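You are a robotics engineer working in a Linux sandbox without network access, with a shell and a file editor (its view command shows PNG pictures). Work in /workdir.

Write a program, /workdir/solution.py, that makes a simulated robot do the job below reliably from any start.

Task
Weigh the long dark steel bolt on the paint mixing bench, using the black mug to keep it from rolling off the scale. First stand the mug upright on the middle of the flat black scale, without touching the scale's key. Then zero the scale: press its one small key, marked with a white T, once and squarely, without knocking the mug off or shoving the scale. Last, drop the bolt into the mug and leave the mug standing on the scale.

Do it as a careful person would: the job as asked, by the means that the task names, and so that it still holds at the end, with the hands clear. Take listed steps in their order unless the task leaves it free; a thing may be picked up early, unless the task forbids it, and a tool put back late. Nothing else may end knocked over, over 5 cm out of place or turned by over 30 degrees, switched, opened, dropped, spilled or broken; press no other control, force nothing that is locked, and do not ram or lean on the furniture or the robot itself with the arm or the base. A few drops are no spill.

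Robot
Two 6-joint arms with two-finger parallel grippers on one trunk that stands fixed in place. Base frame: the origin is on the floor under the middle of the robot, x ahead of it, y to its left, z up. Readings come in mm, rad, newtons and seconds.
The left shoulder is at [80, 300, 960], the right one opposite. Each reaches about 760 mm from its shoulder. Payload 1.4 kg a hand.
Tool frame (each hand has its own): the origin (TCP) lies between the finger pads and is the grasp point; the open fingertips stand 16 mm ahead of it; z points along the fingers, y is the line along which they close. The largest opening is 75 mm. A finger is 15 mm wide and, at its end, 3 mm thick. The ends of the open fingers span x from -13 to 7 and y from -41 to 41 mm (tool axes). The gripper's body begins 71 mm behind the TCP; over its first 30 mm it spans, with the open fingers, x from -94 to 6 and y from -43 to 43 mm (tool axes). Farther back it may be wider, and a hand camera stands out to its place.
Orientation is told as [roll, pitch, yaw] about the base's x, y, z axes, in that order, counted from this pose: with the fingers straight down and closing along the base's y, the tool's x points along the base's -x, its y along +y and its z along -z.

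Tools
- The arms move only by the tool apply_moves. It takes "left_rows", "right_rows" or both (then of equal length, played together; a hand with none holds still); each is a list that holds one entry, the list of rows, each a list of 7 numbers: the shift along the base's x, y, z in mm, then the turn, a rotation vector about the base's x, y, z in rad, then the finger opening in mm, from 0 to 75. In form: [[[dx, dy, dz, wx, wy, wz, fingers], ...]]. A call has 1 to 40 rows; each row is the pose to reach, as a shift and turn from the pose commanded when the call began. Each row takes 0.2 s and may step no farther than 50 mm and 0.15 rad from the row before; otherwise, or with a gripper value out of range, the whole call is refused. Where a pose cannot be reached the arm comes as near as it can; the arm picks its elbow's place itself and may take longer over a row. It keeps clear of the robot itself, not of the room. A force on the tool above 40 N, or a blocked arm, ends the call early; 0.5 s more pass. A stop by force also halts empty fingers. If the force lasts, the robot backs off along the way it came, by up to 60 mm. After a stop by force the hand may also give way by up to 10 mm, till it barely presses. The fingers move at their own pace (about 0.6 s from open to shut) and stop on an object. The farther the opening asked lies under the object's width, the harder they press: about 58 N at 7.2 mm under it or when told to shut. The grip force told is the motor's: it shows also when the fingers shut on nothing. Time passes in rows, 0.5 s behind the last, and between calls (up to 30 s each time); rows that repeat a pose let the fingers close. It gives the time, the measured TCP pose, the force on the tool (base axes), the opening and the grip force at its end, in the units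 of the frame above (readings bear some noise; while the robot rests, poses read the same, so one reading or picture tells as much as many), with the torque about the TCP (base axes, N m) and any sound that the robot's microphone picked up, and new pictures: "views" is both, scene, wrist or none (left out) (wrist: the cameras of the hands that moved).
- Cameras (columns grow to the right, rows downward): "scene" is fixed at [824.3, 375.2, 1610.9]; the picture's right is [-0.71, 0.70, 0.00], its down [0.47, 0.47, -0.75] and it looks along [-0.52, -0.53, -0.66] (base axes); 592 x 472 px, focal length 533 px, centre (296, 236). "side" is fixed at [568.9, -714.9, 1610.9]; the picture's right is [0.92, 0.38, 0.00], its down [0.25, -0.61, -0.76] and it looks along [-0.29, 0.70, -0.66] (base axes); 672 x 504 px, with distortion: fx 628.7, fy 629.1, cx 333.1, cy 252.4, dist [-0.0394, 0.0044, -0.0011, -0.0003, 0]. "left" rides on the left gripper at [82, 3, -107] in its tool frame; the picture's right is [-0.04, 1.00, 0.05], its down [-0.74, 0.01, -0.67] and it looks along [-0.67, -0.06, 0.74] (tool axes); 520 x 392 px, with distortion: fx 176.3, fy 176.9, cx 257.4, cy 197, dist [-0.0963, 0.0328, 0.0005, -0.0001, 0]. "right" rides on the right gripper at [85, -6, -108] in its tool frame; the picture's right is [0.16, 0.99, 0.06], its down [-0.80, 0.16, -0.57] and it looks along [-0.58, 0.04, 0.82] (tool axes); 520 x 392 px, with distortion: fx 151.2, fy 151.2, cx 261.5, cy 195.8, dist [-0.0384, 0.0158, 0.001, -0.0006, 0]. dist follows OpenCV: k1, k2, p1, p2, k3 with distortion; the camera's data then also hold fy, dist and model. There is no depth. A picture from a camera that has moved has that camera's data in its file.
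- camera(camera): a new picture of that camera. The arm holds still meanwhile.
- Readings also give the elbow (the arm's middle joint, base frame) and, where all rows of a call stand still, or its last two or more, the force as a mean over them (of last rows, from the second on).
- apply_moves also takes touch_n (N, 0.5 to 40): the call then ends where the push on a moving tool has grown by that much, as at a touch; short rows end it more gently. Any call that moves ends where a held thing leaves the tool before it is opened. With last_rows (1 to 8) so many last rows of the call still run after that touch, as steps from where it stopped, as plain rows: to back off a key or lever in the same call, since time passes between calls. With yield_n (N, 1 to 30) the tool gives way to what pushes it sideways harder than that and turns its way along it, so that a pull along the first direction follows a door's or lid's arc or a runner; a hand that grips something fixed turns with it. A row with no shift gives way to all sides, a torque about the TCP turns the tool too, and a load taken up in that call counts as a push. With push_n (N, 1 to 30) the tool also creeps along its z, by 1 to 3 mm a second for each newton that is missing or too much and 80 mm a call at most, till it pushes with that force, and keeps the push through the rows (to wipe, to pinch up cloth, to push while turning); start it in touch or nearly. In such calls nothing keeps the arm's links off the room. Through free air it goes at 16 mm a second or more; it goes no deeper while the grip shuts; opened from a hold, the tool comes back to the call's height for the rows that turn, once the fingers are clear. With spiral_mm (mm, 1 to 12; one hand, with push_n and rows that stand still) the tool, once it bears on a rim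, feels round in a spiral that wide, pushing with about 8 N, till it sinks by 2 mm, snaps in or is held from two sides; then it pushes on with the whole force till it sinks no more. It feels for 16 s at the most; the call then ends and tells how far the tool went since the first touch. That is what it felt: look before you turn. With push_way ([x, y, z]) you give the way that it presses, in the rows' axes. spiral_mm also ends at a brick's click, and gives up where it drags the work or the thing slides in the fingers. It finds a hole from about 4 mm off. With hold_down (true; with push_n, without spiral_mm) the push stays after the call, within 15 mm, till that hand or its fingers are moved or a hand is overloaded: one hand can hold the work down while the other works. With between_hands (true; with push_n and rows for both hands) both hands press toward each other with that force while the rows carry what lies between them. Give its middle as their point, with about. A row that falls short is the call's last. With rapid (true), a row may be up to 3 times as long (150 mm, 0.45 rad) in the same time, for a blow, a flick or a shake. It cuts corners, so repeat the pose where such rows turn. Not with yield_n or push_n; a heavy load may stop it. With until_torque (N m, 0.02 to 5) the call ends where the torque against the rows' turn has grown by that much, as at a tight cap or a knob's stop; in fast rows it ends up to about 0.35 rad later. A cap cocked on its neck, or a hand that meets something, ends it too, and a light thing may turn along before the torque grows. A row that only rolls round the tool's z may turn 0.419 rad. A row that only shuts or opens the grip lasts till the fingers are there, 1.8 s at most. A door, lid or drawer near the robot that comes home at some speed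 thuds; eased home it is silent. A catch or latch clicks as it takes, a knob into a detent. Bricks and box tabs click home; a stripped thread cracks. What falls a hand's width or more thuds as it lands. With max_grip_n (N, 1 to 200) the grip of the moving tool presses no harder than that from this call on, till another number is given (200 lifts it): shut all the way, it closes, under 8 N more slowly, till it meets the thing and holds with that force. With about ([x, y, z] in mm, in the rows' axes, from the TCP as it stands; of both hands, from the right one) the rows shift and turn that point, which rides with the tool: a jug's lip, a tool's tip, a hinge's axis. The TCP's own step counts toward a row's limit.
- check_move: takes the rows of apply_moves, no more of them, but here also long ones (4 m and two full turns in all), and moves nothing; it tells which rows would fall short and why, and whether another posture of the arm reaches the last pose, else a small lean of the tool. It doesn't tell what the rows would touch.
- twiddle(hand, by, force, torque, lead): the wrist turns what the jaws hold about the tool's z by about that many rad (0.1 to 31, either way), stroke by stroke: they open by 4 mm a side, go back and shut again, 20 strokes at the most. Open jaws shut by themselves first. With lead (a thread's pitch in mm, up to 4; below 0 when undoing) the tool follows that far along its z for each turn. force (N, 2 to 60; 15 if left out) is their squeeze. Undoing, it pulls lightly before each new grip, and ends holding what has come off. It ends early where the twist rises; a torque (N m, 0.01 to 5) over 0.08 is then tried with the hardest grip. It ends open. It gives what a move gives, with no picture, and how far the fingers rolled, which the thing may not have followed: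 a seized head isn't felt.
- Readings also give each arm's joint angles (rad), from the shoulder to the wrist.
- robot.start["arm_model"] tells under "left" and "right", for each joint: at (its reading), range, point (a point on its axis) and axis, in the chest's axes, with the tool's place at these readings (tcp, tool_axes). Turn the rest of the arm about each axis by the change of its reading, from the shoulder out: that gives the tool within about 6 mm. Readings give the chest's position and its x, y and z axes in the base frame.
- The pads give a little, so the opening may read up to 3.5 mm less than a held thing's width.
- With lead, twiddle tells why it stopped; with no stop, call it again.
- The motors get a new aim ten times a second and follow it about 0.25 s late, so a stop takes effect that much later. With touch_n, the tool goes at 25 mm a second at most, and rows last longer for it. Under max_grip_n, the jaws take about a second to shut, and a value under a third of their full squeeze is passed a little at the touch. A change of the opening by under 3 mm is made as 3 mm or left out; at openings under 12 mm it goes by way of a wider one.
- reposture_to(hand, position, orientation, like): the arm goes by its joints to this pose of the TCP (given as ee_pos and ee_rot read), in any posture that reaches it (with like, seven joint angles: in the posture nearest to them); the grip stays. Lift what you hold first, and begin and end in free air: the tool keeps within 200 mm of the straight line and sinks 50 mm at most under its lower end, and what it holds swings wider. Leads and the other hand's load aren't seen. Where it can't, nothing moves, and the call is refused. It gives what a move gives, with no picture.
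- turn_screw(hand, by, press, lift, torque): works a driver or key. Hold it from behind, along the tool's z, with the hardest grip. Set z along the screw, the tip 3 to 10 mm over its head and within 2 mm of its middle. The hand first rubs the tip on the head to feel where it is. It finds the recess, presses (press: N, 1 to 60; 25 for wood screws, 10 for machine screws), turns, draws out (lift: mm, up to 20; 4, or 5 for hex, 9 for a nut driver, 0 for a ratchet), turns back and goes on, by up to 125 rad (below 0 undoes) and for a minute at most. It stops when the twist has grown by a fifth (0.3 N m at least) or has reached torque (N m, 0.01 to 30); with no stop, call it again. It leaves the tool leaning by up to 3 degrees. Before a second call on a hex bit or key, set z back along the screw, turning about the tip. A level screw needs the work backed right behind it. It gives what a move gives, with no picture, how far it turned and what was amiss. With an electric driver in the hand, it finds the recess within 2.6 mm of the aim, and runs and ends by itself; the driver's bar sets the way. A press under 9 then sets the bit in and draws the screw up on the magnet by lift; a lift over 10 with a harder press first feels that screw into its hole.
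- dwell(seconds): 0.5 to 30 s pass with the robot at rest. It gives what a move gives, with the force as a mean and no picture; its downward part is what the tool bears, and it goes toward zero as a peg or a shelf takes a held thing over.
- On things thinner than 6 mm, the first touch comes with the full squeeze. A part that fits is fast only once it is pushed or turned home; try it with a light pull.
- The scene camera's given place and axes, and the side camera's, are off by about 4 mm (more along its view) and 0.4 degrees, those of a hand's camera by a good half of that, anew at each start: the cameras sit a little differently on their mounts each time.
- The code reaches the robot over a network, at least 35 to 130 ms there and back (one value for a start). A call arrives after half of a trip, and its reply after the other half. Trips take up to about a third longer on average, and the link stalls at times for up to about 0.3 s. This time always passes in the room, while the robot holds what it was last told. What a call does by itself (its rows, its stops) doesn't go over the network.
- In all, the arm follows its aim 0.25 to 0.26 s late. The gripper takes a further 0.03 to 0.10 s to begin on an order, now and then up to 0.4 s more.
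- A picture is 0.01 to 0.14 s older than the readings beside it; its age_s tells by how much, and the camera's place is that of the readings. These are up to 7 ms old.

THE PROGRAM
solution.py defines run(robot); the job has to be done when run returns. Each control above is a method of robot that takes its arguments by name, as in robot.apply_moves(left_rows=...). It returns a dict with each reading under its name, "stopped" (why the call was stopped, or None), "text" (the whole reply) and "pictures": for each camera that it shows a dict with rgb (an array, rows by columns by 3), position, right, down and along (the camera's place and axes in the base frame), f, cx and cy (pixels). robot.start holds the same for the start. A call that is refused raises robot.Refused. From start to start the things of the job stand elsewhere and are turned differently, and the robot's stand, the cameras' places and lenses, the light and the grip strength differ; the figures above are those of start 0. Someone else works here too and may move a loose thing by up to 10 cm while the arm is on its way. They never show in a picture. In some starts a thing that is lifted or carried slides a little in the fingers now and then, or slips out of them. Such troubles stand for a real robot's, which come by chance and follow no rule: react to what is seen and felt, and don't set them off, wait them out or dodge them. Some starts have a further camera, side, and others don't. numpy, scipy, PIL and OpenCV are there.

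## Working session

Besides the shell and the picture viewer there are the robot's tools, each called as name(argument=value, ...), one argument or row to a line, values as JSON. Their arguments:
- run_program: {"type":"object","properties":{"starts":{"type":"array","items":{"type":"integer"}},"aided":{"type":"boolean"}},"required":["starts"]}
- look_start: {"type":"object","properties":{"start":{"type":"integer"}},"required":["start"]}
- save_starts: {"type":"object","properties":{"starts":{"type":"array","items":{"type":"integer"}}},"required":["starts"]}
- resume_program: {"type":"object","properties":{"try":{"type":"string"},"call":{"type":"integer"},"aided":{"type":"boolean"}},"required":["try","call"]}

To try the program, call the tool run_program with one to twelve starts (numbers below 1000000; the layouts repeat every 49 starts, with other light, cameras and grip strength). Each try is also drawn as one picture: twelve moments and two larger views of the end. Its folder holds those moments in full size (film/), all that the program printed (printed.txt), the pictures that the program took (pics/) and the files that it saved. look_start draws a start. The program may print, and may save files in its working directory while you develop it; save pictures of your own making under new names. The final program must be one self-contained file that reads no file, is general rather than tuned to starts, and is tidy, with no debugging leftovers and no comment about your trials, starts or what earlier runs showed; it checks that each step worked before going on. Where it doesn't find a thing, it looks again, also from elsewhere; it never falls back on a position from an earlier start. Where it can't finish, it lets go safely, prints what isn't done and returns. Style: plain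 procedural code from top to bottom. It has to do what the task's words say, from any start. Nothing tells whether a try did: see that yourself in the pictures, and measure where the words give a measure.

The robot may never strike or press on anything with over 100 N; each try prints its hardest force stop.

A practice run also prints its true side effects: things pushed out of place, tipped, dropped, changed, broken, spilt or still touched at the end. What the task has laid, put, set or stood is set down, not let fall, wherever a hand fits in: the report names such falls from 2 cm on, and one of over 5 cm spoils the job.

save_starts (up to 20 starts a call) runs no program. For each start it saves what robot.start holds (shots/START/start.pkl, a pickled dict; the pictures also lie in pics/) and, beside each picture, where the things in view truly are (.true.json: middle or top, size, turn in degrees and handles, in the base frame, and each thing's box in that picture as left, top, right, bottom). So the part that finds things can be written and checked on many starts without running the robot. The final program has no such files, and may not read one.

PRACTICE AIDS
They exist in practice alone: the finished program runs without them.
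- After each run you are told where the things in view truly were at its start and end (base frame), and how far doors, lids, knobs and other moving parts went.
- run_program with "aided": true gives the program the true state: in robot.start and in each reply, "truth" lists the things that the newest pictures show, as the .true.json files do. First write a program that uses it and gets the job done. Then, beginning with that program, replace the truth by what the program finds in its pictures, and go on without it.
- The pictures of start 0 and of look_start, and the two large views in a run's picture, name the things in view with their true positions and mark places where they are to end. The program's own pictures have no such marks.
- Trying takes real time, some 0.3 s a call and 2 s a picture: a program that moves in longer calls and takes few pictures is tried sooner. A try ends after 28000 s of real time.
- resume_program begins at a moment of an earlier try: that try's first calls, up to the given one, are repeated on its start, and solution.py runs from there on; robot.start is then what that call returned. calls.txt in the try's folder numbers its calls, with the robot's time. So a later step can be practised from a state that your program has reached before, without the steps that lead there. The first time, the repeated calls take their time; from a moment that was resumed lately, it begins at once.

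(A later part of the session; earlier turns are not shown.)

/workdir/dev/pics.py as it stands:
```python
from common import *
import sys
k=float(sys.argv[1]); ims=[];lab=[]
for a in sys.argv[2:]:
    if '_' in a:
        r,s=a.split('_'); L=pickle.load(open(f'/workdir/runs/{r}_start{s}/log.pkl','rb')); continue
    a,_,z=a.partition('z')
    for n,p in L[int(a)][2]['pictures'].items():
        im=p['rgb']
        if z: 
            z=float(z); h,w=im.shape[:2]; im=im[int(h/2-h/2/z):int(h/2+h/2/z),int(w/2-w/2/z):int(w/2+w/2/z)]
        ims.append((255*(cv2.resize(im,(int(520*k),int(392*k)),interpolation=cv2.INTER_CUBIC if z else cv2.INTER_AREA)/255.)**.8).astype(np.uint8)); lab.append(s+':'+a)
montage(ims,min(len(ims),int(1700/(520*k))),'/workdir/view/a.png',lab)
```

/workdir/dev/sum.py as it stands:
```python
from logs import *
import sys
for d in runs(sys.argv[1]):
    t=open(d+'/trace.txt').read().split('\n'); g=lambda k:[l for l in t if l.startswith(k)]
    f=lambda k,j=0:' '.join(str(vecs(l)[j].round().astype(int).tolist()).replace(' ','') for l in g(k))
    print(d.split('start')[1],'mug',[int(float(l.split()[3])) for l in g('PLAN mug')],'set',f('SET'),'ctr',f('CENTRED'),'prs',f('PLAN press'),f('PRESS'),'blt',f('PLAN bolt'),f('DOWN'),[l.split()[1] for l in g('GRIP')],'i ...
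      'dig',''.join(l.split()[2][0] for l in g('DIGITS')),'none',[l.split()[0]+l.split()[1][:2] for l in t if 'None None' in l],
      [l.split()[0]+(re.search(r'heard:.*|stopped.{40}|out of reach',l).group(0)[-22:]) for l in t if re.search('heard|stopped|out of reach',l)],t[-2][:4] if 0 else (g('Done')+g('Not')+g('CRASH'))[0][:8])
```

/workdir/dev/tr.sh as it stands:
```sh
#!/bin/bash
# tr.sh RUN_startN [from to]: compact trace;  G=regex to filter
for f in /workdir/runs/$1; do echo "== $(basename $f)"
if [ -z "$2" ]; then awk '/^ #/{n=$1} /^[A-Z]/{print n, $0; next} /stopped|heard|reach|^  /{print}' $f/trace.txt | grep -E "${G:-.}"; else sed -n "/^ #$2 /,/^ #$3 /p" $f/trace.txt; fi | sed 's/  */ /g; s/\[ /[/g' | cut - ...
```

run_program(
  starts=[30,36,1,3,4,5,6,7,8,10],
  aided=true,
)

```text
start 30: the program ran to its end; ended at 238 s after 181 calls; force stops 0; side effects: none; picture: runs/009_start30/film.png
truly, at the start (base frame, mm): mug middle [624.0, -123.0, 928.0], turned 26.0 degrees; kitchen scale pan top [574.0, 64.0, 898.0], turned -86.0 degrees; kitchen scale tare button middle [475.0, 2.0, 899.0], slid to -0.0 (shut 0.0, open 2.0); twelve mm long bolt middle [502.0, 221.0, 888.0], turned 25.0 degrees; indicator lens middle [394.0, -242.0, 715.0], turned -98.0 degrees; mixing bench right drawer middle [488.0, -327.0, 740.0], slid to 64.4 (shut 0.0, open 336.0); mixing bench middle drawer middle [506.0, 300.0, 740.0], slid to 0.0 (shut 0.0, open 336.0); stirring stick middle [517.0, -463.0, 884.0], turned -63.0 degrees; indicator lens middle [501.0, -231.0, 715.0], turned -89.0 degrees; spray gun cup middle [452.0, 475.0, 938.0], turned -93.0 degrees; trim clip middle [436.0, -118.0, 712.0], turned -98.0 degrees; trim clip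 middle [350.0, -57.0, 712.0], turned -87.0 degrees; kitchen scale middle [556.0, 63.0, 889.0], turned -86.0 degrees; trim clip middle [426.0, -53.0, 712.0], turned -99.0 degrees; spray gun cup middle [571.0, 435.0, 938.0], turned -122.0 degrees; engine enamel tin middle [494.0, 588.0, 929.0], turned -128.0 degrees
truly, at the end (base frame, mm): mug middle [591.0, 85.0, 946.0], turned 62.0 degrees; kitchen scale pan top [574.0, 64.0, 898.0], turned -86.0 degrees; kitchen scale tare button middle [475.0, 2.0, 899.0], slid to -0.0 (shut 0.0, open 2.0); spray gun cup middle [452.0, 475.0, 938.0], turned -93.0 degrees; engine enamel tin middle [494.0, 588.0, 929.0], turned -128.0 degrees; stirring stick middle [517.0, -463.0, 884.0], turned -63.0 degrees; engine enamel tin middle [408.0, 746.0, 929.0], turned -78.0 degrees; spray gun cup middle [571.0, 435.0, 938.0], turned -122.0 degrees; gun washer start button middle [609.0, 508.0, 950.0], slid to -0.0 (shut 0.0, open 4.0); gun washer air valve middle [568.0, 683.0, 940.0], turned to -0.0 degrees (shut 0.0, open 90.0); mixing bench right drawer middle [488.0, -327.0, 740.0], slid to 64.4 (shut 0.0, open 336.0); indicator lens middle [394.0, -242.0, 715.0], turned -98.0 degrees; mixing bench middle drawer middle [506.0, 300.0, 740.0], slid to 0.0 (shut 0.0, open 336.0)
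truly, parts that move: kitchen scale tare button slides from 0 (shut) to 2 (open) mm: -0 at the start, -0 to 1.8 on the way, -0 at the end; mixing bench right drawer slides from 0 (shut) to 336 (open) mm: 64.4 at the start, 64.4 to 64.4 on the way, 64.4 at the end; mixing bench middle drawer slides from 0 (shut) to 336 (open) mm: 0 at the start, 0 to 0 on the way, 0 at the end; gun washer start button slides from 0 (shut) to 4 (open) mm: -0 at the start, -0 to -0 on the way, -0 at the end; gun washer air valve turns from 0 (shut) to 90 (open) degrees: -0 at the start, -0 to -0 on the way, -0 at the end

start 36: the program ran to its end; ended at 176 s after 125 calls; force stops 0; side effects: none; picture: runs/009_start36/film.png
truly, at the start (base frame, mm): mug middle [527.0, -388.0, 920.0], turned -26.0 degrees; kitchen scale pan top [514.0, -196.0, 890.0], turned -96.0 degrees; kitchen scale tare button middle [405.0, -239.0, 892.0], slid to -0.0 (shut 0.0, open 2.0); twelve mm long bolt middle [494.0, -17.0, 881.0], turned -122.0 degrees; spray gun cup middle [445.0, 215.0, 930.0], turned -109.0 degrees; engine enamel tin middle [471.0, 358.0, 921.0], turned -110.0 degrees; stirring stick middle [391.0, -555.0, 876.0], turned -80.0 degrees; engine enamel tin middle [476.0, 505.0, 921.0], turned -88.0 degrees; mixing bench middle drawer middle [531.0, 169.0, 733.0], slid to 30.3 (shut 0.0, open 336.0); spray gun cup middle [606.0, 143.0, 930.0], turned -77.0 degrees; mixing bench right drawer middle [491.0, -454.0, 733.0], slid to 0.0 (shut 0.0, open 336.0); gun washer start button middle [701.0, 351.0, 942.0], slid to -0.0 (shut 0.0, open 4.0); underseal tin middle [497.0, 654.0, 921.0], turned -110.0 degrees; mixing cup middle [596.0, -498.0, 928.0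], turned -59.0 degrees
truly, at the end (base frame, mm): mug middle [530.0, -195.0, 938.0], turned 4.0 degrees; kitchen scale pan top [514.0, -196.0, 890.0], turned -96.0 degrees; kitchen scale tare button middle [405.0, -239.0, 892.0], slid to -0.0 (shut 0.0, open 2.0); twelve mm long bolt middle [513.0, -196.0, 905.0], turned -142.0 degrees; stirring stick middle [391.0, -555.0, 876.0], turned -80.0 degrees; engine enamel tin middle [476.0, 505.0, 921.0], turned -88.0 degrees; engine enamel tin middle [471.0, 358.0, 921.0], turned -110.0 degrees; underseal tin middle [497.0, 654.0, 921.0], turned -110.0 degrees; spray gun cup middle [445.0, 215.0, 930.0], turned -109.0 degrees; mixing cup middle [596.0, -498.0, 928.0], turned -59.0 degrees; mixing bench right drawer middle [491.0, -454.0, 733.0], slid to 0.0 (shut 0.0, open 336.0); kitchen scale middle [496.0, -194.0, 881.0], turned -96.0 degrees
truly, parts that move: kitchen scale tare button slides from 0 (shut) to 2 (open) mm: -0 at the start, -0 to 2 on the way, -0 at the end; mixing bench middle drawer slides from 0 (shut) to 336 (open) mm: 30.3 at the start, 30.3 to 30.3 on the way, 30.3 at the end; mixing bench right drawer slides from 0 (shut) to 336 (open) mm: 0 at the start, 0 to 0 on the way, 0 at the end; gun washer start button slides from 0 (shut) to 4 (open) mm: -0 at the start, -0 to -0 on the way, -0 at the end

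start 1: the program ran to its end; ended at 194 s after 129 calls; force stops 0; side effects: none; picture: runs/009_start1/film.png
truly, at the start (base frame, mm): mug middle [493.0, -86.0, 937.0], turned -140.0 degrees; kitchen scale pan top [542.0, 99.0, 907.0], turned -84.0 degrees; kitchen scale tare button middle [444.0, 34.0, 908.0], slid to -0.0 (shut 0.0, open 2.0); twelve mm long bolt middle [558.0, 256.0, 898.0], turned 142.0 degrees; spray gun cup middle [388.0, 486.0, 947.0], turned -97.0 degrees; engine enamel tin middle [383.0, 631.0, 938.0], turned -98.0 degrees; stirring stick middle [491.0, -469.0, 893.0], turned -72.0 degrees; mixing bench right drawer middle [537.0, -287.0, 750.0], slid to 0.0 (shut 0.0, open 336.0); spray gun cup middle [527.0, 499.0, 947.0], turned -98.0 degrees; engine enamel tin middle [357.0, 776.0, 938.0], turned -76.0 degrees; gun washer start button middle [572.0, 544.0, 959.0], slid to -0.0 (shut 0.0, open 4.0); mixing cup middle [675.0, -204.0, 944.0], turned -47.0 degrees; mixing bench middle drawer middle [474.0, 333.0, 750.0], slid to 0.0 (shut 0.0, open 336.0); gun washer air valve middle [526.0, 718.0, 949.0], turned to -0.0 degrees (shut 0.0, open 90.0)
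truly, at the end (base frame, mm): mug middle [541.0, 86.0, 955.0], turned -98.0 degrees; kitchen scale pan top [542.0, 99.0, 907.0], turned -84.0 degrees; kitchen scale tare button middle [444.0, 34.0, 908.0], slid to -0.0 (shut 0.0, open 2.0); twelve mm long bolt middle [551.0, 96.0, 946.0], turned 99.0 degrees; spray gun cup middle [388.0, 486.0, 947.0], turned -97.0 degrees; engine enamel tin middle [383.0, 631.0, 938.0], turned -98.0 degrees; stirring stick middle [491.0, -469.0, 893.0], turned -72.0 degrees; spray gun cup middle [527.0, 499.0, 947.0], turned -98.0 degrees; gun washer start button middle [572.0, 544.0, 959.0], slid to -0.0 (shut 0.0, open 4.0); engine enamel tin middle [357.0, 776.0, 938.0], turned -76.0 degrees; gun washer air valve middle [526.0, 718.0, 949.0], turned to -0.0 degrees (shut 0.0, open 90.0); mixing bench middle drawer middle [474.0, 333.0, 750.0], slid to 0.0 (shut 0.0, open 336.0)
truly, parts that move: kitchen scale tare button slides from 0 (shut) to 2 (open) mm: -0 at the start, -0 to 2 on the way, -0 at the end; mixing bench right drawer slides from 0 (shut) to 336 (open) mm: 0 at the start, 0 to 0 on the way, 0 at the end; gun washer start button slides from 0 (shut) to 4 (open) mm: -0 at the start, -0 to -0 on the way, -0 at the end; mixing bench middle drawer slides from 0 (shut) to 336 (open) mm: 0 at the start, 0 to 0 on the way, 0 at the end; gun washer air valve turns from 0 (shut) to 90 (open) degrees: -0 at the start, -0 to -0 on the way, -0 at the end; gun washer lid turns from 0 (shut) to 88 (open) degrees: -0 at the start, -0 to -0 on the way, -0 at the end

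start 3: the program ran to its end; ended at 185 s after 118 calls; force stops 0; side effects: none; picture: runs/009_start3/film.png
truly, at the start (base frame, mm): mug middle [531.0, -269.0, 933.0], turned 60.0 degrees; kitchen scale pan top [562.0, -93.0, 903.0], turned -87.0 degrees; kitchen scale tare button middle [461.0, -153.0, 904.0], slid to -0.0 (shut 0.0, open 2.0); twelve mm long bolt middle [496.0, 166.0, 894.0], turned 97.0 degrees; spray gun cup middle [447.0, 273.0, 943.0], turned -126.0 degrees; engine enamel tin middle [466.0, 431.0, 934.0], turned -129.0 degrees; indicator lens middle [463.0, -321.0, 720.0], turned 125.0 degrees; mixing bench right drawer middle [535.0, -357.0, 746.0], slid to 46.7 (shut 0.0, open 336.0); mixing bench middle drawer middle [548.0, 268.0, 746.0], slid to 0.0 (shut 0.0, open 336.0); indicator lens middle [551.0, -261.0, 720.0], turned -90.0 degrees; engine enamel tin middle [409.0, 592.0, 934.0], turned -79.0 degrees; kitchen scale middle [544.0, -94.0, 894.0], turned -87.0 degrees; spray gun cup middle [623.0, 312.0, 943.0], turned -63.0 degrees; stirring stick middle [536.0, -555.0, 889.0], turned -26.0 degrees; gun washer start button middle [656.0, 474.0, 955.0], slid to -0.0 (shut 0.0, open 4.0)
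truly, at the end (base frame, mm): mug middle [566.0, -76.0, 951.0], turned 71.0 degrees; kitchen scale pan top [562.0, -93.0, 903.0], turned -87.0 degrees; kitchen scale tare button middle [461.0, -153.0, 904.0], slid to -0.0 (shut 0.0, open 2.0); twelve mm long bolt middle [560.0, -93.0, 918.0], turned 62.0 degrees; engine enamel tin middle [409.0, 592.0, 934.0], turned -79.0 degrees; engine enamel tin middle [466.0, 431.0, 934.0], turned -129.0 degrees; spray gun cup middle [447.0, 273.0, 943.0], turned -126.0 degrees; stirring stick middle [536.0, -555.0, 889.0], turned -26.0 degrees; gun washer start button middle [656.0, 474.0, 955.0], slid to -0.0 (shut 0.0, open 4.0); gun washer air valve middle [619.0, 650.0, 945.0], turned to -0.0 degrees (shut 0.0, open 90.0); indicator lens middle [463.0, -321.0, 720.0], turned 125.0 degrees; spray gun cup middle [623.0, 312.0, 943.0], turned -63.0 degrees; mixing bench right drawer middle [535.0, -357.0, 746.0], slid to 46.7 (shut 0.0, open 336.0)
truly, parts that move: kitchen scale tare button slides from 0 (shut) to 2 (open) mm: -0 at the start, -0 to 2 on the way, -0 at the end; mixing bench right drawer slides from 0 (shut) to 336 (open) mm: 46.7 at the start, 46.7 to 46.7 on the way, 46.7 at the end; mixing bench middle drawer slides from 0 (shut) to 336 (open) mm: 0 at the start, 0 to 0 on the way, 0 at the end; gun washer start button slides from 0 (shut) to 4 (open) mm: -0 at the start, -0 to -0 on the way, -0 at the end; gun washer air valve turns from 0 (shut) to 90 (open) degrees: -0 at the start, -0 to -0 on the way, -0 at the end

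start 4: the program ran to its end; ended at 150 s after 91 calls; force stops 0; side effects: none; picture: runs/009_start4/film.png
truly, at the start (base frame, mm): mug middle [410.0, -269.0, 930.0], turned 39.0 degrees; kitchen scale pan top [486.0, -15.0, 901.0], turned -92.0 degrees; kitchen scale tare button middle [380.0, -65.0, 902.0], slid to -0.0 (shut 0.0, open 2.0); twelve mm long bolt middle [572.0, 281.0, 891.0], turned 6.0 degrees; spray gun cup middle [388.0, 391.0, 940.0], turned -105.0 degrees; stirring stick middle [406.0, -536.0, 887.0], turned -80.0 degrees; spray gun cup middle [528.0, 384.0, 940.0], turned -106.0 degrees; engine enamel tin middle [404.0, 535.0, 932.0], turned -106.0 degrees; mixing bench middle drawer middle [504.0, 261.0, 743.0], slid to 0.0 (shut 0.0, open 336.0); gun washer start button middle [630.0, 456.0, 953.0], slid to -0.0 (shut 0.0, open 4.0); kitchen scale middle [468.0, -14.0, 892.0], turned -92.0 degrees; mixing bench right drawer middle [477.0, -362.0, 743.0], slid to 0.0 (shut 0.0, open 336.0); engine enamel tin middle [399.0, 682.0, 932.0], turned -84.0 degrees; mixing cup middle [645.0, -562.0, 938.0], turned -92.0 degrees
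truly, at the end (base frame, mm): mug middle [497.0, 4.0, 948.0], turned 60.0 degrees; kitchen scale pan top [486.0, -15.0, 901.0], turned -92.0 degrees; kitchen scale tare button middle [380.0, -65.0, 902.0], slid to -0.0 (shut 0.0, open 2.0); twelve mm long bolt middle [572.0, 281.0, 891.0], turned 6.0 degrees; spray gun cup middle [388.0, 391.0, 940.0], turned -105.0 degrees; engine enamel tin middle [404.0, 535.0, 932.0], turned -106.0 degrees; stirring stick middle [406.0, -536.0, 887.0], turned -80.0 degrees; engine enamel tin middle [399.0, 682.0, 932.0], turned -84.0 degrees; spray gun cup middle [528.0, 384.0, 940.0], turned -106.0 degrees; gun washer start button middle [630.0, 456.0, 953.0], slid to -0.0 (shut 0.0, open 4.0); mixing bench right drawer middle [477.0, -362.0, 743.0], slid to 0.0 (shut 0.0, open 336.0); gun washer air valve middle [610.0, 634.0, 943.0], turned to -0.0 degrees (shut 0.0, open 90.0); underseal tin middle [410.0, 832.0, 932.0], turned -106.0 degrees; mixing cup middle [645.0, -562.0, 938.0], turned -92.0 degrees
truly, parts that move: kitchen scale tare button slides from 0 (shut) to 2 (open) mm: -0 at the start, -0 to -0 on the way, -0 at the end; mixing bench middle drawer slides from 0 (shut) to 336 (open) mm: 0 at the start, 0 to 0 on the way, 0 at the end; gun washer start button slides from 0 (shut) to 4 (open) mm: -0 at the start, -0 to -0 on the way, -0 at the end; mixing bench right drawer slides from 0 (shut) to 336 (open) mm: 0 at the start, 0 to 0 on the way, 0 at the end; gun washer air valve turns from 0 (shut) to 90 (open) degrees: -0 at the start, -0 to -0 on the way, -0 at the end
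Not done: zero the scale; drop the bolt into the mug; see that the mug still stands on the scale. Reason: the key could not be pressed.

start 5: the program ran to its end; ended at 199 s after 136 calls; force stops 0; side effects: none; picture: runs/009_start5/film.png
truly, at the start (base frame, mm): mug middle [604.0, -228.0, 932.0], turned -127.0 degrees; kitchen scale pan top [593.0, -38.0, 903.0], turned -83.0 degrees; kitchen scale tare button middle [496.0, -105.0, 904.0], slid to -0.0 (shut 0.0, open 2.0); twelve mm long bolt middle [554.0, 200.0, 893.0], turned 17.0 degrees; spray gun cup middle [434.0, 347.0, 942.0], turned -96.0 degrees; mixing bench middle drawer middle [528.0, 196.0, 745.0], slid to 0.0 (shut 0.0, open 336.0); engine enamel tin middle [426.0, 492.0, 934.0], turned -97.0 degrees; spray gun cup middle [572.0, 362.0, 942.0], turned -97.0 degrees; mixing bench right drawer middle [599.0, -423.0, 745.0], slid to 0.0 (shut 0.0, open 336.0); gun washer start button middle [623.0, 408.0, 955.0], slid to -0.0 (shut 0.0, open 4.0); kitchen scale middle [575.0, -40.0, 894.0], turned -83.0 degrees; stirring stick middle [556.0, -606.0, 889.0], turned -71.0 degrees; engine enamel tin middle [399.0, 636.0, 934.0], turned -75.0 degrees; gun washer air valve middle [575.0, 582.0, 945.0], turned to -0.0 degrees (shut 0.0, open 90.0)
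truly, at the end (base frame, mm): mug middle [600.0, -53.0, 950.0], turned -89.0 degrees; kitchen scale pan top [593.0, -38.0, 903.0], turned -83.0 degrees; kitchen scale tare button middle [496.0, -105.0, 904.0], slid to -0.0 (shut 0.0, open 2.0); twelve mm long bolt middle [599.0, -34.0, 920.0], turned 38.0 degrees; engine enamel tin middle [426.0, 492.0, 934.0], turned -97.0 degrees; spray gun cup middle [434.0, 347.0, 942.0], turned -96.0 degrees; engine enamel tin middle [399.0, 636.0, 934.0], turned -75.0 degrees; spray gun cup middle [572.0, 362.0, 942.0], turned -97.0 degrees; stirring stick middle [556.0, -606.0, 889.0], turned -71.0 degrees; gun washer air valve middle [575.0, 582.0, 945.0], turned to -0.0 degrees (shut 0.0, open 90.0); gun washer start button middle [623.0, 408.0, 955.0], slid to -0.0 (shut 0.0, open 4.0)
truly, parts that move: kitchen scale tare button slides from 0 (shut) to 2 (open) mm: -0 at the start, -0 to 2 on the way, -0 at the end; mixing bench middle drawer slides from 0 (shut) to 336 (open) mm: 0 at the start, 0 to 0 on the way, 0 at the end; mixing bench right drawer slides from 0 (shut) to 336 (open) mm: 0 at the start, 0 to 0 on the way, 0 at the end; gun washer start button slides from 0 (shut) to 4 (open) mm: -0 at the start, -0 to -0 on the way, -0 at the end; gun washer air valve turns from 0 (shut) to 90 (open) degrees: -0 at the start, -0 to -0 on the way, -0 at the end; gun washer lid turns from 0 (shut) to 88 (open) degrees: -0 at the start, -0 to -0 on the way, -0 at the end

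start 6: the program ran to its end; ended at 196 s after 130 calls; force stops 0; side effects: none; picture: runs/009_start6/film.png
truly, at the start (base frame, mm): mug middle [569.0, -340.0, 927.0], turned 92.0 degrees; kitchen scale pan top [525.0, -67.0, 897.0], turned -86.0 degrees; kitchen scale tare button middle [426.0, -129.0, 898.0], slid to -0.0 (shut 0.0, open 2.0); twelve mm long bolt middle [523.0, 173.0, 888.0], turned -27.0 degrees; engine enamel tin middle [380.0, 470.0, 928.0], turned -99.0 degrees; engine enamel tin middle [358.0, 615.0, 928.0], turned -78.0 degrees; spray gun cup middle [381.0, 325.0, 937.0], turned -98.0 degrees; mixing bench right drawer middle [552.0, -339.0, 740.0], slid to 0.0 (shut 0.0, open 336.0); stirring stick middle [545.0, -486.0, 883.0], turned -40.0 degrees; kitchen scale middle [507.0, -68.0, 888.0], turned -86.0 degrees; spray gun cup middle [520.0, 334.0, 937.0], turned -99.0 degrees; underseal tin middle [351.0, 766.0, 928.0], turned -100.0 degrees; dull hub cap middle [341.0, 517.0, 715.0], turned -82.0 degrees; dull hub cap middle [352.0, 383.0, 715.0], turned -82.0 degrees; gun washer start button middle [608.0, 491.0, 949.0], slid to -0.0 (shut 0.0, open 4.0); gun washer air valve middle [567.0, 666.0, 939.0], turned to -0.0 degrees (shut 0.0, open 90.0)
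truly, at the end (base frame, mm): mug middle [516.0, -51.0, 945.0], turned 116.0 degrees; kitchen scale pan top [525.0, -67.0, 897.0], turned -86.0 degrees; kitchen scale tare button middle [426.0, -129.0, 898.0], slid to -0.0 (shut 0.0, open 2.0); twelve mm long bolt middle [519.0, -60.0, 937.0], turned -152.0 degrees; engine enamel tin middle [380.0, 470.0, 928.0], turned -99.0 degrees; engine enamel tin middle [358.0, 615.0, 928.0], turned -78.0 degrees; spray gun cup middle [381.0, 325.0, 937.0], turned -98.0 degrees; spray gun cup middle [520.0, 334.0, 937.0], turned -99.0 degrees; stirring stick middle [545.0, -486.0, 883.0], turned -40.0 degrees; dull hub cap middle [341.0, 517.0, 715.0], turned -82.0 degrees; gun washer start button middle [608.0, 491.0, 949.0], slid to -0.0 (shut 0.0, open 4.0); gun washer air valve middle [567.0, 666.0, 939.0], turned to -0.0 degrees (shut 0.0, open 90.0); mixing bench middle drawer middle [443.0, 278.0, 740.0], slid to 62.4 (shut 0.0, open 336.0)
truly, parts that move: kitchen scale tare button slides from 0 (shut) to 2 (open) mm: -0 at the start, -0 to 2 on the way, -0 at the end; mixing bench right drawer slides from 0 (shut) to 336 (open) mm: 0 at the start, 0 to 0 on the way, 0 at the end; gun washer start button slides from 0 (shut) to 4 (open) mm: -0 at the start, -0 to -0 on the way, -0 at the end; gun washer air valve turns from 0 (shut) to 90 (open) degrees: -0 at the start, -0 to -0 on the way, -0 at the end; mixing bench middle drawer slides from 0 (shut) to 336 (open) mm: 62.4 at the start, 62.4 to 62.4 on the way, 62.4 at the end

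start 7: the program ran to its end; ended at 193 s after 135 calls; force stops 0; side effects: none; picture: runs/009_start7/film.png
truly, at the start (base frame, mm): mug middle [499.0, -374.0, 920.0], turned -86.0 degrees; kitchen scale pan top [531.0, -75.0, 891.0], turned -91.0 degrees; kitchen scale tare button middle [427.0, -129.0, 892.0], slid to -0.0 (shut 0.0, open 2.0); twelve mm long bolt middle [521.0, 166.0, 881.0], turned 12.0 degrees; stirring stick middle [468.0, -583.0, 877.0], turned -79.0 degrees; engine enamel tin middle [431.0, 472.0, 922.0], turned -104.0 degrees; spray gun cup middle [420.0, 327.0, 930.0], turned -103.0 degrees; engine enamel tin middle [422.0, 618.0, 922.0], turned -83.0 degrees; underseal tin middle [427.0, 769.0, 922.0], turned -104.0 degrees; spray gun cup middle [560.0, 325.0, 930.0], turned -104.0 degrees; mixing bench right drawer middle [534.0, -407.0, 733.0], slid to 0.0 (shut 0.0, open 336.0); gun washer air valve middle [634.0, 593.0, 933.0], turned to -0.0 degrees (shut 0.0, open 90.0); gun washer start button middle [660.0, 415.0, 943.0], slid to -0.0 (shut 0.0, open 4.0)
truly, at the end (base frame, mm): mug middle [543.0, -88.0, 938.0], turned -53.0 degrees; kitchen scale pan top [531.0, -75.0, 891.0], turned -91.0 degrees; kitchen scale tare button middle [427.0, -129.0, 892.0], slid to -0.0 (shut 0.0, open 2.0); twelve mm long bolt middle [531.0, -75.0, 906.0], turned 76.0 degrees; engine enamel tin middle [431.0, 472.0, 922.0], turned -104.0 degrees; engine enamel tin middle [422.0, 618.0, 922.0], turned -83.0 degrees; spray gun cup middle [420.0, 327.0, 930.0], turned -103.0 degrees; stirring stick middle [468.0, -583.0, 877.0], turned -79.0 degrees; underseal tin middle [427.0, 769.0, 922.0], turned -104.0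 degrees; spray gun cup middle [560.0, 325.0, 930.0], turned -104.0 degrees; gun washer air valve middle [634.0, 593.0, 933.0], turned to -0.0 degrees (shut 0.0, open 90.0); gun washer start button middle [660.0, 415.0, 943.0], slid to -0.0 (shut 0.0, open 4.0); mixing bench right drawer middle [534.0, -407.0, 733.0], slid to 0.0 (shut 0.0, open 336.0)
truly, parts that move: kitchen scale tare button slides from 0 (shut) to 2 (open) mm: -0 at the start, -0 to 2 on the way, -0 at the end; mixing bench right drawer slides from 0 (shut) to 336 (open) mm: 0 at the start, 0 to 0 on the way, 0 at the end; gun washer air valve turns from 0 (shut) to 90 (open) degrees: -0 at the start, -0 to -0 on the way, -0 at the end; gun washer start button slides from 0 (shut) to 4 (open) mm: -0 at the start, -0 to -0 on the way, -0 at the end; mixing bench middle drawer slides from 0 (shut) to 336 (open) mm: 0 at the start, 0 to 0 on the way, 0 at the end

start 8: the program ran to its end; ended at 193 s after 127 calls; force stops 0; side effects: none; picture: runs/009_start8/film.png
truly, at the start (base frame, mm): mug middle [438.0, -214.0, 936.0], turned -110.0 degrees; kitchen scale pan top [553.0, 0.0, 906.0], turned -87.0 degrees; kitchen scale tare button middle [453.0, -61.0, 907.0], slid to -0.0 (shut 0.0, open 2.0); twelve mm long bolt middle [611.0, 213.0, 897.0], turned 130.0 degrees; spray gun cup middle [414.0, 393.0, 946.0], turned -99.0 degrees; stirring stick middle [522.0, -450.0, 892.0], turned -75.0 degrees; mixing bench middle drawer middle [538.0, 353.0, 749.0], slid to 0.0 (shut 0.0, open 336.0); spray gun cup middle [554.0, 402.0, 946.0], turned -100.0 degrees; mixing bench right drawer middle [576.0, -269.0, 749.0], slid to 0.0 (shut 0.0, open 336.0);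 engine enamel tin middle [415.0, 539.0, 937.0], turned -100.0 degrees; kitchen scale middle [535.0, -1.0, 897.0], turned -87.0 degrees; mixing cup middle [676.0, -305.0, 943.0], turned -66.0 degrees; engine enamel tin middle [396.0, 684.0, 937.0], turned -79.0 degrees
truly, at the end (base frame, mm): mug middle [560.0, -16.0, 954.0], turned -76.0 degrees; kitchen scale pan top [553.0, 0.0, 906.0], turned -87.0 degrees; kitchen scale tare button middle [453.0, -61.0, 907.0], slid to -0.0 (shut 0.0, open 2.0); twelve mm long bolt middle [555.0, 2.0, 921.0], turned 65.0 degrees; spray gun cup middle [414.0, 393.0, 946.0], turned -99.0 degrees; engine enamel tin middle [415.0, 539.0, 937.0], turned -100.0 degrees; engine enamel tin middle [396.0, 684.0, 937.0], turned -79.0 degrees; stirring stick middle [522.0, -450.0, 892.0], turned -75.0 degrees; spray gun cup middle [554.0, 402.0, 946.0], turned -100.0 degrees; gun washer start button middle [644.0, 560.0, 958.0], slid to -0.0 (shut 0.0, open 4.0); underseal tin middle [390.0, 835.0, 937.0], turned -100.0 degrees
truly, parts that move: kitchen scale tare button slides from 0 (shut) to 2 (open) mm: -0 at the start, -0 to 2 on the way, -0 at the end; mixing bench middle drawer slides from 0 (shut) to 336 (open) mm: 0 at the start, 0 to 0 on the way, 0 at the end; mixing bench right drawer slides from 0 (shut) to 336 (open) mm: 0 at the start, 0 to 0 on the way, 0 at the end; gun washer start button slides from 0 (shut) to 4 (open) mm: -0 at the start, -0 to -0 on the way, -0 at the end

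start 10: the program ran to its end; ended at 183 s after 128 calls; force stops 0; side effects: none; picture: runs/009_start10/film.png
truly, at the start (base frame, mm): mug middle [555.0, -174.0, 935.0], turned 13.0 degrees; kitchen scale pan top [517.0, 12.0, 905.0], turned -93.0 degrees; kitchen scale tare button middle [410.0, -38.0, 906.0], slid to -0.0 (shut 0.0, open 2.0); twelve mm long bolt middle [586.0, 229.0, 896.0], turned 50.0 degrees; spray gun cup middle [423.0, 417.0, 945.0], turned -105.0 degrees; stirring stick middle [435.0, -451.0, 891.0], turned -81.0 degrees; spray gun cup middle [563.0, 410.0, 945.0], turned -106.0 degrees; engine enamel tin middle [441.0, 561.0, 936.0], turned -107.0 degrees; mixing bench middle drawer middle [508.0, 347.0, 748.0], slid to 33.3 (shut 0.0, open 336.0); kitchen scale middle [499.0, 13.0, 896.0], turned -93.0 degrees; mixing bench right drawer middle [508.0, -278.0, 748.0], slid to 0.0 (shut 0.0, open 336.0); engine enamel tin middle [438.0, 708.0, 936.0], turned -85.0 degrees; gun washer start button middle [670.0, 538.0, 957.0], slid to -0.0 (shut 0.0, open 4.0)
truly, at the end (base frame, mm): mug middle [533.0, 22.0, 953.0], turned 45.0 degrees; kitchen scale pan top [517.0, 12.0, 905.0], turned -93.0 degrees; kitchen scale tare button middle [410.0, -38.0, 906.0], slid to -0.0 (shut 0.0, open 2.0); twelve mm long bolt middle [519.0, 10.0, 923.0], turned 75.0 degrees; spray gun cup middle [423.0, 417.0, 945.0], turned -105.0 degrees; engine enamel tin middle [441.0, 561.0, 936.0], turned -107.0 degrees; stirring stick middle [435.0, -451.0, 891.0], turned -81.0 degrees; engine enamel tin middle [438.0, 708.0, 936.0], turned -85.0 degrees; spray gun cup middle [563.0, 410.0, 945.0], turned -106.0 degrees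; mixing bench middle drawer middle [508.0, 347.0, 748.0], slid to 33.3 (shut 0.0, open 336.0); gun washer start button middle [670.0, 538.0, 957.0], slid to -0.0 (shut 0.0, open 4.0); mixing cup middle [670.0, -537.0, 942.0], turned -93.0 degrees
truly, parts that move: kitchen scale tare button slides from 0 (shut) to 2 (open) mm: -0 at the start, -0 to 2 on the way, -0 at the end; mixing bench middle drawer slides from 0 (shut) to 336 (open) mm: 33.3 at the start, 33.3 to 33.3 on the way, 33.3 at the end; mixing bench right drawer slides from 0 (shut) to 336 (open) mm: 0 at the start, 0 to 0 on the way, 0 at the end; gun washer start button slides from 0 (shut) to 4 (open) mm: -0 at the start, -0 to -0 on the way, -0 at the end
```

```bash
cd /workdir/dev && python3 sum.py '009*'
```

```text
1 mug [58] set [2,3,8] ctr [4,3,6] [4,3,6] prs [-75,6,-12] [0,0,3] blt [0,25,-5,8] [0,0,4] ['8.60'] in [-1,0,1] dig 12 none [] ['#56out of reach', '#73heard:click'] Done: th
10 mug [40] set [2,2,5] ctr [1,-2,6] [5,-4,6] prs [-43,6,0] [0,0,3] blt [0,30,5,8] [1,0,1] ['8.50'] in [0,0,0] dig 12 none [] ['#53out of reach', '#68heard:click'] Done: th
3 mug [36] set [0,0,3] ctr [2,3,2] [4,2,0] prs [-42,0,-3] [0,0,4] blt [0,25,10,8] [1,0,4] ['8.70'] in [0,-1,-2] dig 12 none [] ['#64heard:click'] Done: th
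30 mug [54, 60] set [3,3,7] [3,3,2] ctr [13,10,5] [16,11,4] [12,3,4] prs [35,0,-21] [0,0,1] blt [180,-15,0,-16] [0,0,-1] ['8.80'] in [0,0,0] dig 12 none [] ['#76heard:click'] Done: th
36 mug [26] set [-1,0,1] ctr [0,0,2] [2,0,2] prs [-49,0,0] [0,0,4] blt [180,30,0,-16] [0,0,4] ['8.50'] in [0,0,-2] dig 12 none [] ['#69heard:click'] Done: th
4 mug [30, 30, 30] set [2,1,5] ctr [6,3,4] [5,3,4] [6,3,4] [6,3,4] [6,3,4] prs [96,0,0] [96,0,0] [96,0,0] [96,0,0]  blt   [] in  dig  none [] [] Not done
5 mug [50] set [5,2,1] ctr [7,5,4] [7,5,3] [11,2,4] prs [-65,6,0] [25,0,-24] [0,0,1] blt [0,0,15,-8] [0,0,-2] ['8.80'] in [0,0,0] dig 12 none ['BOLTle'] ['#81heard:click'] Done: th
6 mug [34] set [1,1,5] ctr [2,0,3] [3,0,2] prs [-47,0,0] [-1,0,-2] blt [180,25,-5,-16] [0,0,3] ['8.70'] in [0,0,0] dig 12 none [] ['#51out of reach', '#68heard:click'] Done: th
7 mug [32, 32] set [1,0,4] ctr [4,2,2] [4,0,5] prs [-44,0,0] [0,0,3] blt [0,-10,15,-16] [0,0,-2] ['8.50'] in [0,0,0] dig 12 none ['MUGsc', 'BOLTle'] ['#72heard:click'] Done: th
8 mug [46] set [2,2,6] ctr [4,0,5] [6,0,3] prs [111,-6,0] [0,-1,5] blt [0,35,-5,8] [0,0,2] ['8.80'] in [0,0,0] dig N12 none [] ['#65heard:click'] Done: th
```

```bash
cd /workdir; dev/tr.sh '009*t4' | sed -n '6,14p;27,36p'; dev/tr.sh '009*t5' | grep -A3 'PLAN press' | head -5;  W=170 dev/tr.sh '009*30' 47 65;  W=330 dev/tr.sh '009*t6' 50 52
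```

```text
#15 CAL right [1.2 -11.4 1.5] [-0.3 0.6 1.7]
#16 MUG scene [396. -284.4 975. ] [-0. 0.] [0.82]
#18 MUG right [397.4 -285.7 977.2] [-0.1 0.4] [0.93, 0.93]
#18 PLAN mug 31.95 30.00 -1 2.42 23.75 handle 85.00
#20 MUG right [397.4 -286.1 978.2] [0.7 0.7] [0.93, 0.93]
#20 PLAN mug 30.16 30.00 1 2.35 43.75 handle -25.00
#22 MUG right [399.7 -286.1 977.9] [-0.4 0.9] [0.9, 0.9]
#22 PLAN mug 31.95 30.00 -1 2.34 23.75 handle 40.00
#24 MUG right [398. -286.1 977.5] [0.7 0.5] [0.93, 0.93]
#58 PLAN press right 8.23 [95.9 0. 0. ]
#61 SCALE right [-2.6 -7.6 4.2] [-0.5 -0.3 0.1] [0.88, 0.47]
#63 SCALE right [-3.9 -5.1 5. ] [-0.3 -0.7 0.5] [0.56, 0.24]
#66 MUG right [487.9 -18.1 999.6] [-0.3 0.3] [0.69, 0.69, 0.63, 0.62, 0.69]
#66 SCALE right [-1.3 -3.7 2.5] [-0. -0.1 -0.4] [0.99, 0.81]
#66 CENTRED [5.3 2.8 4.1]
#66 PLAN press right 8.23 [95.9 0. 0. ]
#69 SCALE right [-2.6 -8.5 5.4] [-0.5 -0.1 -0.2] [0.85, 0.4]
#71 SCALE right [-3.3 -5.2 4.8] [-0.6 -0.8 0.1] [0.56, 0.25]
#74 MUG right [488.6 -18.7 999.1] [-0.4 0.2] [0.71, 0.72]
#61 PLAN press right 23.83 [-64.9 6. 0. ]
#65 SCALE right [4.9 -2.9 -2.9] [0.6 1.4 0.3] [0.34, 0.71]
#65 SCALE NEW [566.8 -32.2 898. ] 7.17
#69 MUG right [605.9 -20.1 999.2] [-0.4 -0.3] [0.82, 0.81]
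--
== 009_start30
 #47 t69 r 1 cmd [0. 0. 4.9] got [1.1 2.1 7.6] at [543.8 1.3 1026.9] F [-1. -1. -4.8] g 0.00 6.80 
 #48 t72 r 9 cmd [-5.1 95.2 0.6] got [-4.7 92. 14. ] at [539.1 93.3 1040.9] F [-6.2 -6.6 -6. ] g 0.00 6.80 
 #49 camera right
HELD [565.6 40.9 1035.6] [-4.5 -5. ] [0.89, 0.89] [-11.6 -34.3 -3.1]
 #50 camera scene
SCALE scene [0. 0.6 -0. ] [-0. 0. -0.4] [0.67, 0.58]
 #51 t73 r 3 cmd [-3.2 4. -13. ] got [-4. 5.2 -8.1] at [535.1 98.5 1032.8] F [-5.2 -2.2 -3.4] g 0.00 6.80 
 #52 t74 r 1 cmd [0.4 -0.4 -8. ] got [-1.3 0.4 -11.7] at [533.8 98.9 1021.1] F [4.4 3.3 1. ] g 0.00 6.80 
 #53 t75 r 1 cmd [1. -0.6 -4.9] got [0.8 -0.6 -5. ] at [534.6 98.3 1016.1] F [1.5 0.6 -0.7] g 0.00 6.80 
 #54 t76 r 1 cmd [0.6 -0.3 -3.2] got [1. 0.3 -1.1] at [535.6 98.6 1015. ] F [0.9 0. -1.6] g 0.00 6.80 
 #55 t76 r 1 cmd [0. -0. -2.5] got [1.5 0.8 -1.4] at [537.1 99.4 1013.6] F [3.4 2.9 1.3] g 0.00 6.80 
 #56 t77 r 1 cmd [-0.7 -0.9 -2.5] got [1.4 1.4 0.9] at [538.5 100.8 1014.5] F [7.6 6.1 2.4] g 0.00 6.80 
 #57 t78 r 1 cmd [-0. -0. -2.5] got [0.1 0. -0.2] at [538.6 100.8 1014.3] F [5.6 4.1 2.2] g 0.00 6.80 
SET [3. 3.3 7.4]
 #58 t79 r 3 cmd [0. 0. 0.] got [2.9 2.2 6.1] at [541.5 103. 1020.4] F [5.7 3. 1.6] g 38.00 37.70 
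 #59 t81 r 4 cmd [-7.2 -7.1 40. ] got [-5.7 -6.2 35.1] at [535.8 96.8 1055.5] F [-6.1 -4.1 -4.4] g 38.00 37.70 
 #60 t82 r 3 cmd [-14.9 -14.8 25. ] got [-13.2 -11.6 34.5] at [522.6 85.2 1090. ] F [6.2 6.2 2.3] g 38.00 37.70 
 #61 t84 r 11 cmd [-65.9 -85. -8.1] got [-70.4 -87.7 -2.6] at [452.2 -2.5 1087.4] F [-7.6 -5.7 -7.5] g 38.00 37.70 
 #62 t86 r 2 cmd [9.6 3.6 -11.5] got [8.7 2.1 -11.1] at [460.9 -0.4 1076.3] F [-7. -4.9 -4.1] g 38.00 37.70 
 #63 camera right
MUG right [580.4 60.2 999.9] [-0.3 -0.1] [0.9, -0.01]
SCALE right [-1.4 -1.4 2.1] [0.6 0.1 -0.5] [0.85, 0.86]
CENTRED [13. 9.7 4.8]
PLAN press right 22.44 [35.3 0. -21. ]
 #64 t87 r 3 cmd [12. 21. -0.5] got [13.9 18. 1.6] at [474.8 17.6 1077.9] F [-7.4 -5.6 -4.8] g 0.00 0.00 
 #65 t89 r 7 cmd [-2.3 3. -104.9] got [-0.2 4.8 -102.5] at [474.6 22.4 975.4] F [-9.2 -6.8 -3.7] g 0.00 0.00 
== 009_start6
 #50 t71 r 1 cmd [-0. -0. -2.5] got [0.7 0.3 -0.3] at [529.2 -105.8 982.5] F [5.5 1.4 4.6] g 0.00 6.50 
SET [1. 0.8 5.3]
 #51 t73 r 3 cmd [0. 0. 0.] got [0.3 -1.2 -0.2] at [529.5 -107. 982.3] F [-0.7 -0.1 -0.1] g 38.00 37.50 right hand out of reach, approached as far as the arm can:row 1 (row 1: the arm can't take that pose from this posture; short by 0.0 mm and 0.052 rad)
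 #52 t74 r 4 cmd [-6.4 -2.3 40. ] got [-0.1 2.4 47.6] at [529.4 -104.6 1029.9] F [-4.2 -3.2 -2.8] g 38.00 37.50 
```

```bash
cd /workdir/dev; python3 pics.py 0.8 009_4 18 20 22 61 63 009_5 65 009_30 49 63z1.6; cd ..; dev/tr.sh '009*t4' | sed -n '15,17p'
```

```text
#26 MUG right [397.4 -284.6 978.7] [0.8 0.7] [0.89, 0.89]
#36 HELD [398. -283.5 979.5] [1. 0.9] [0.79, 0.82] [-10.8 35.7 -12.6]
#40 HELD [390.3 -279.2 1020.2] [4.1 -0.5] [0.97, 0.98] [-11.8 41.3 -13.6]
```

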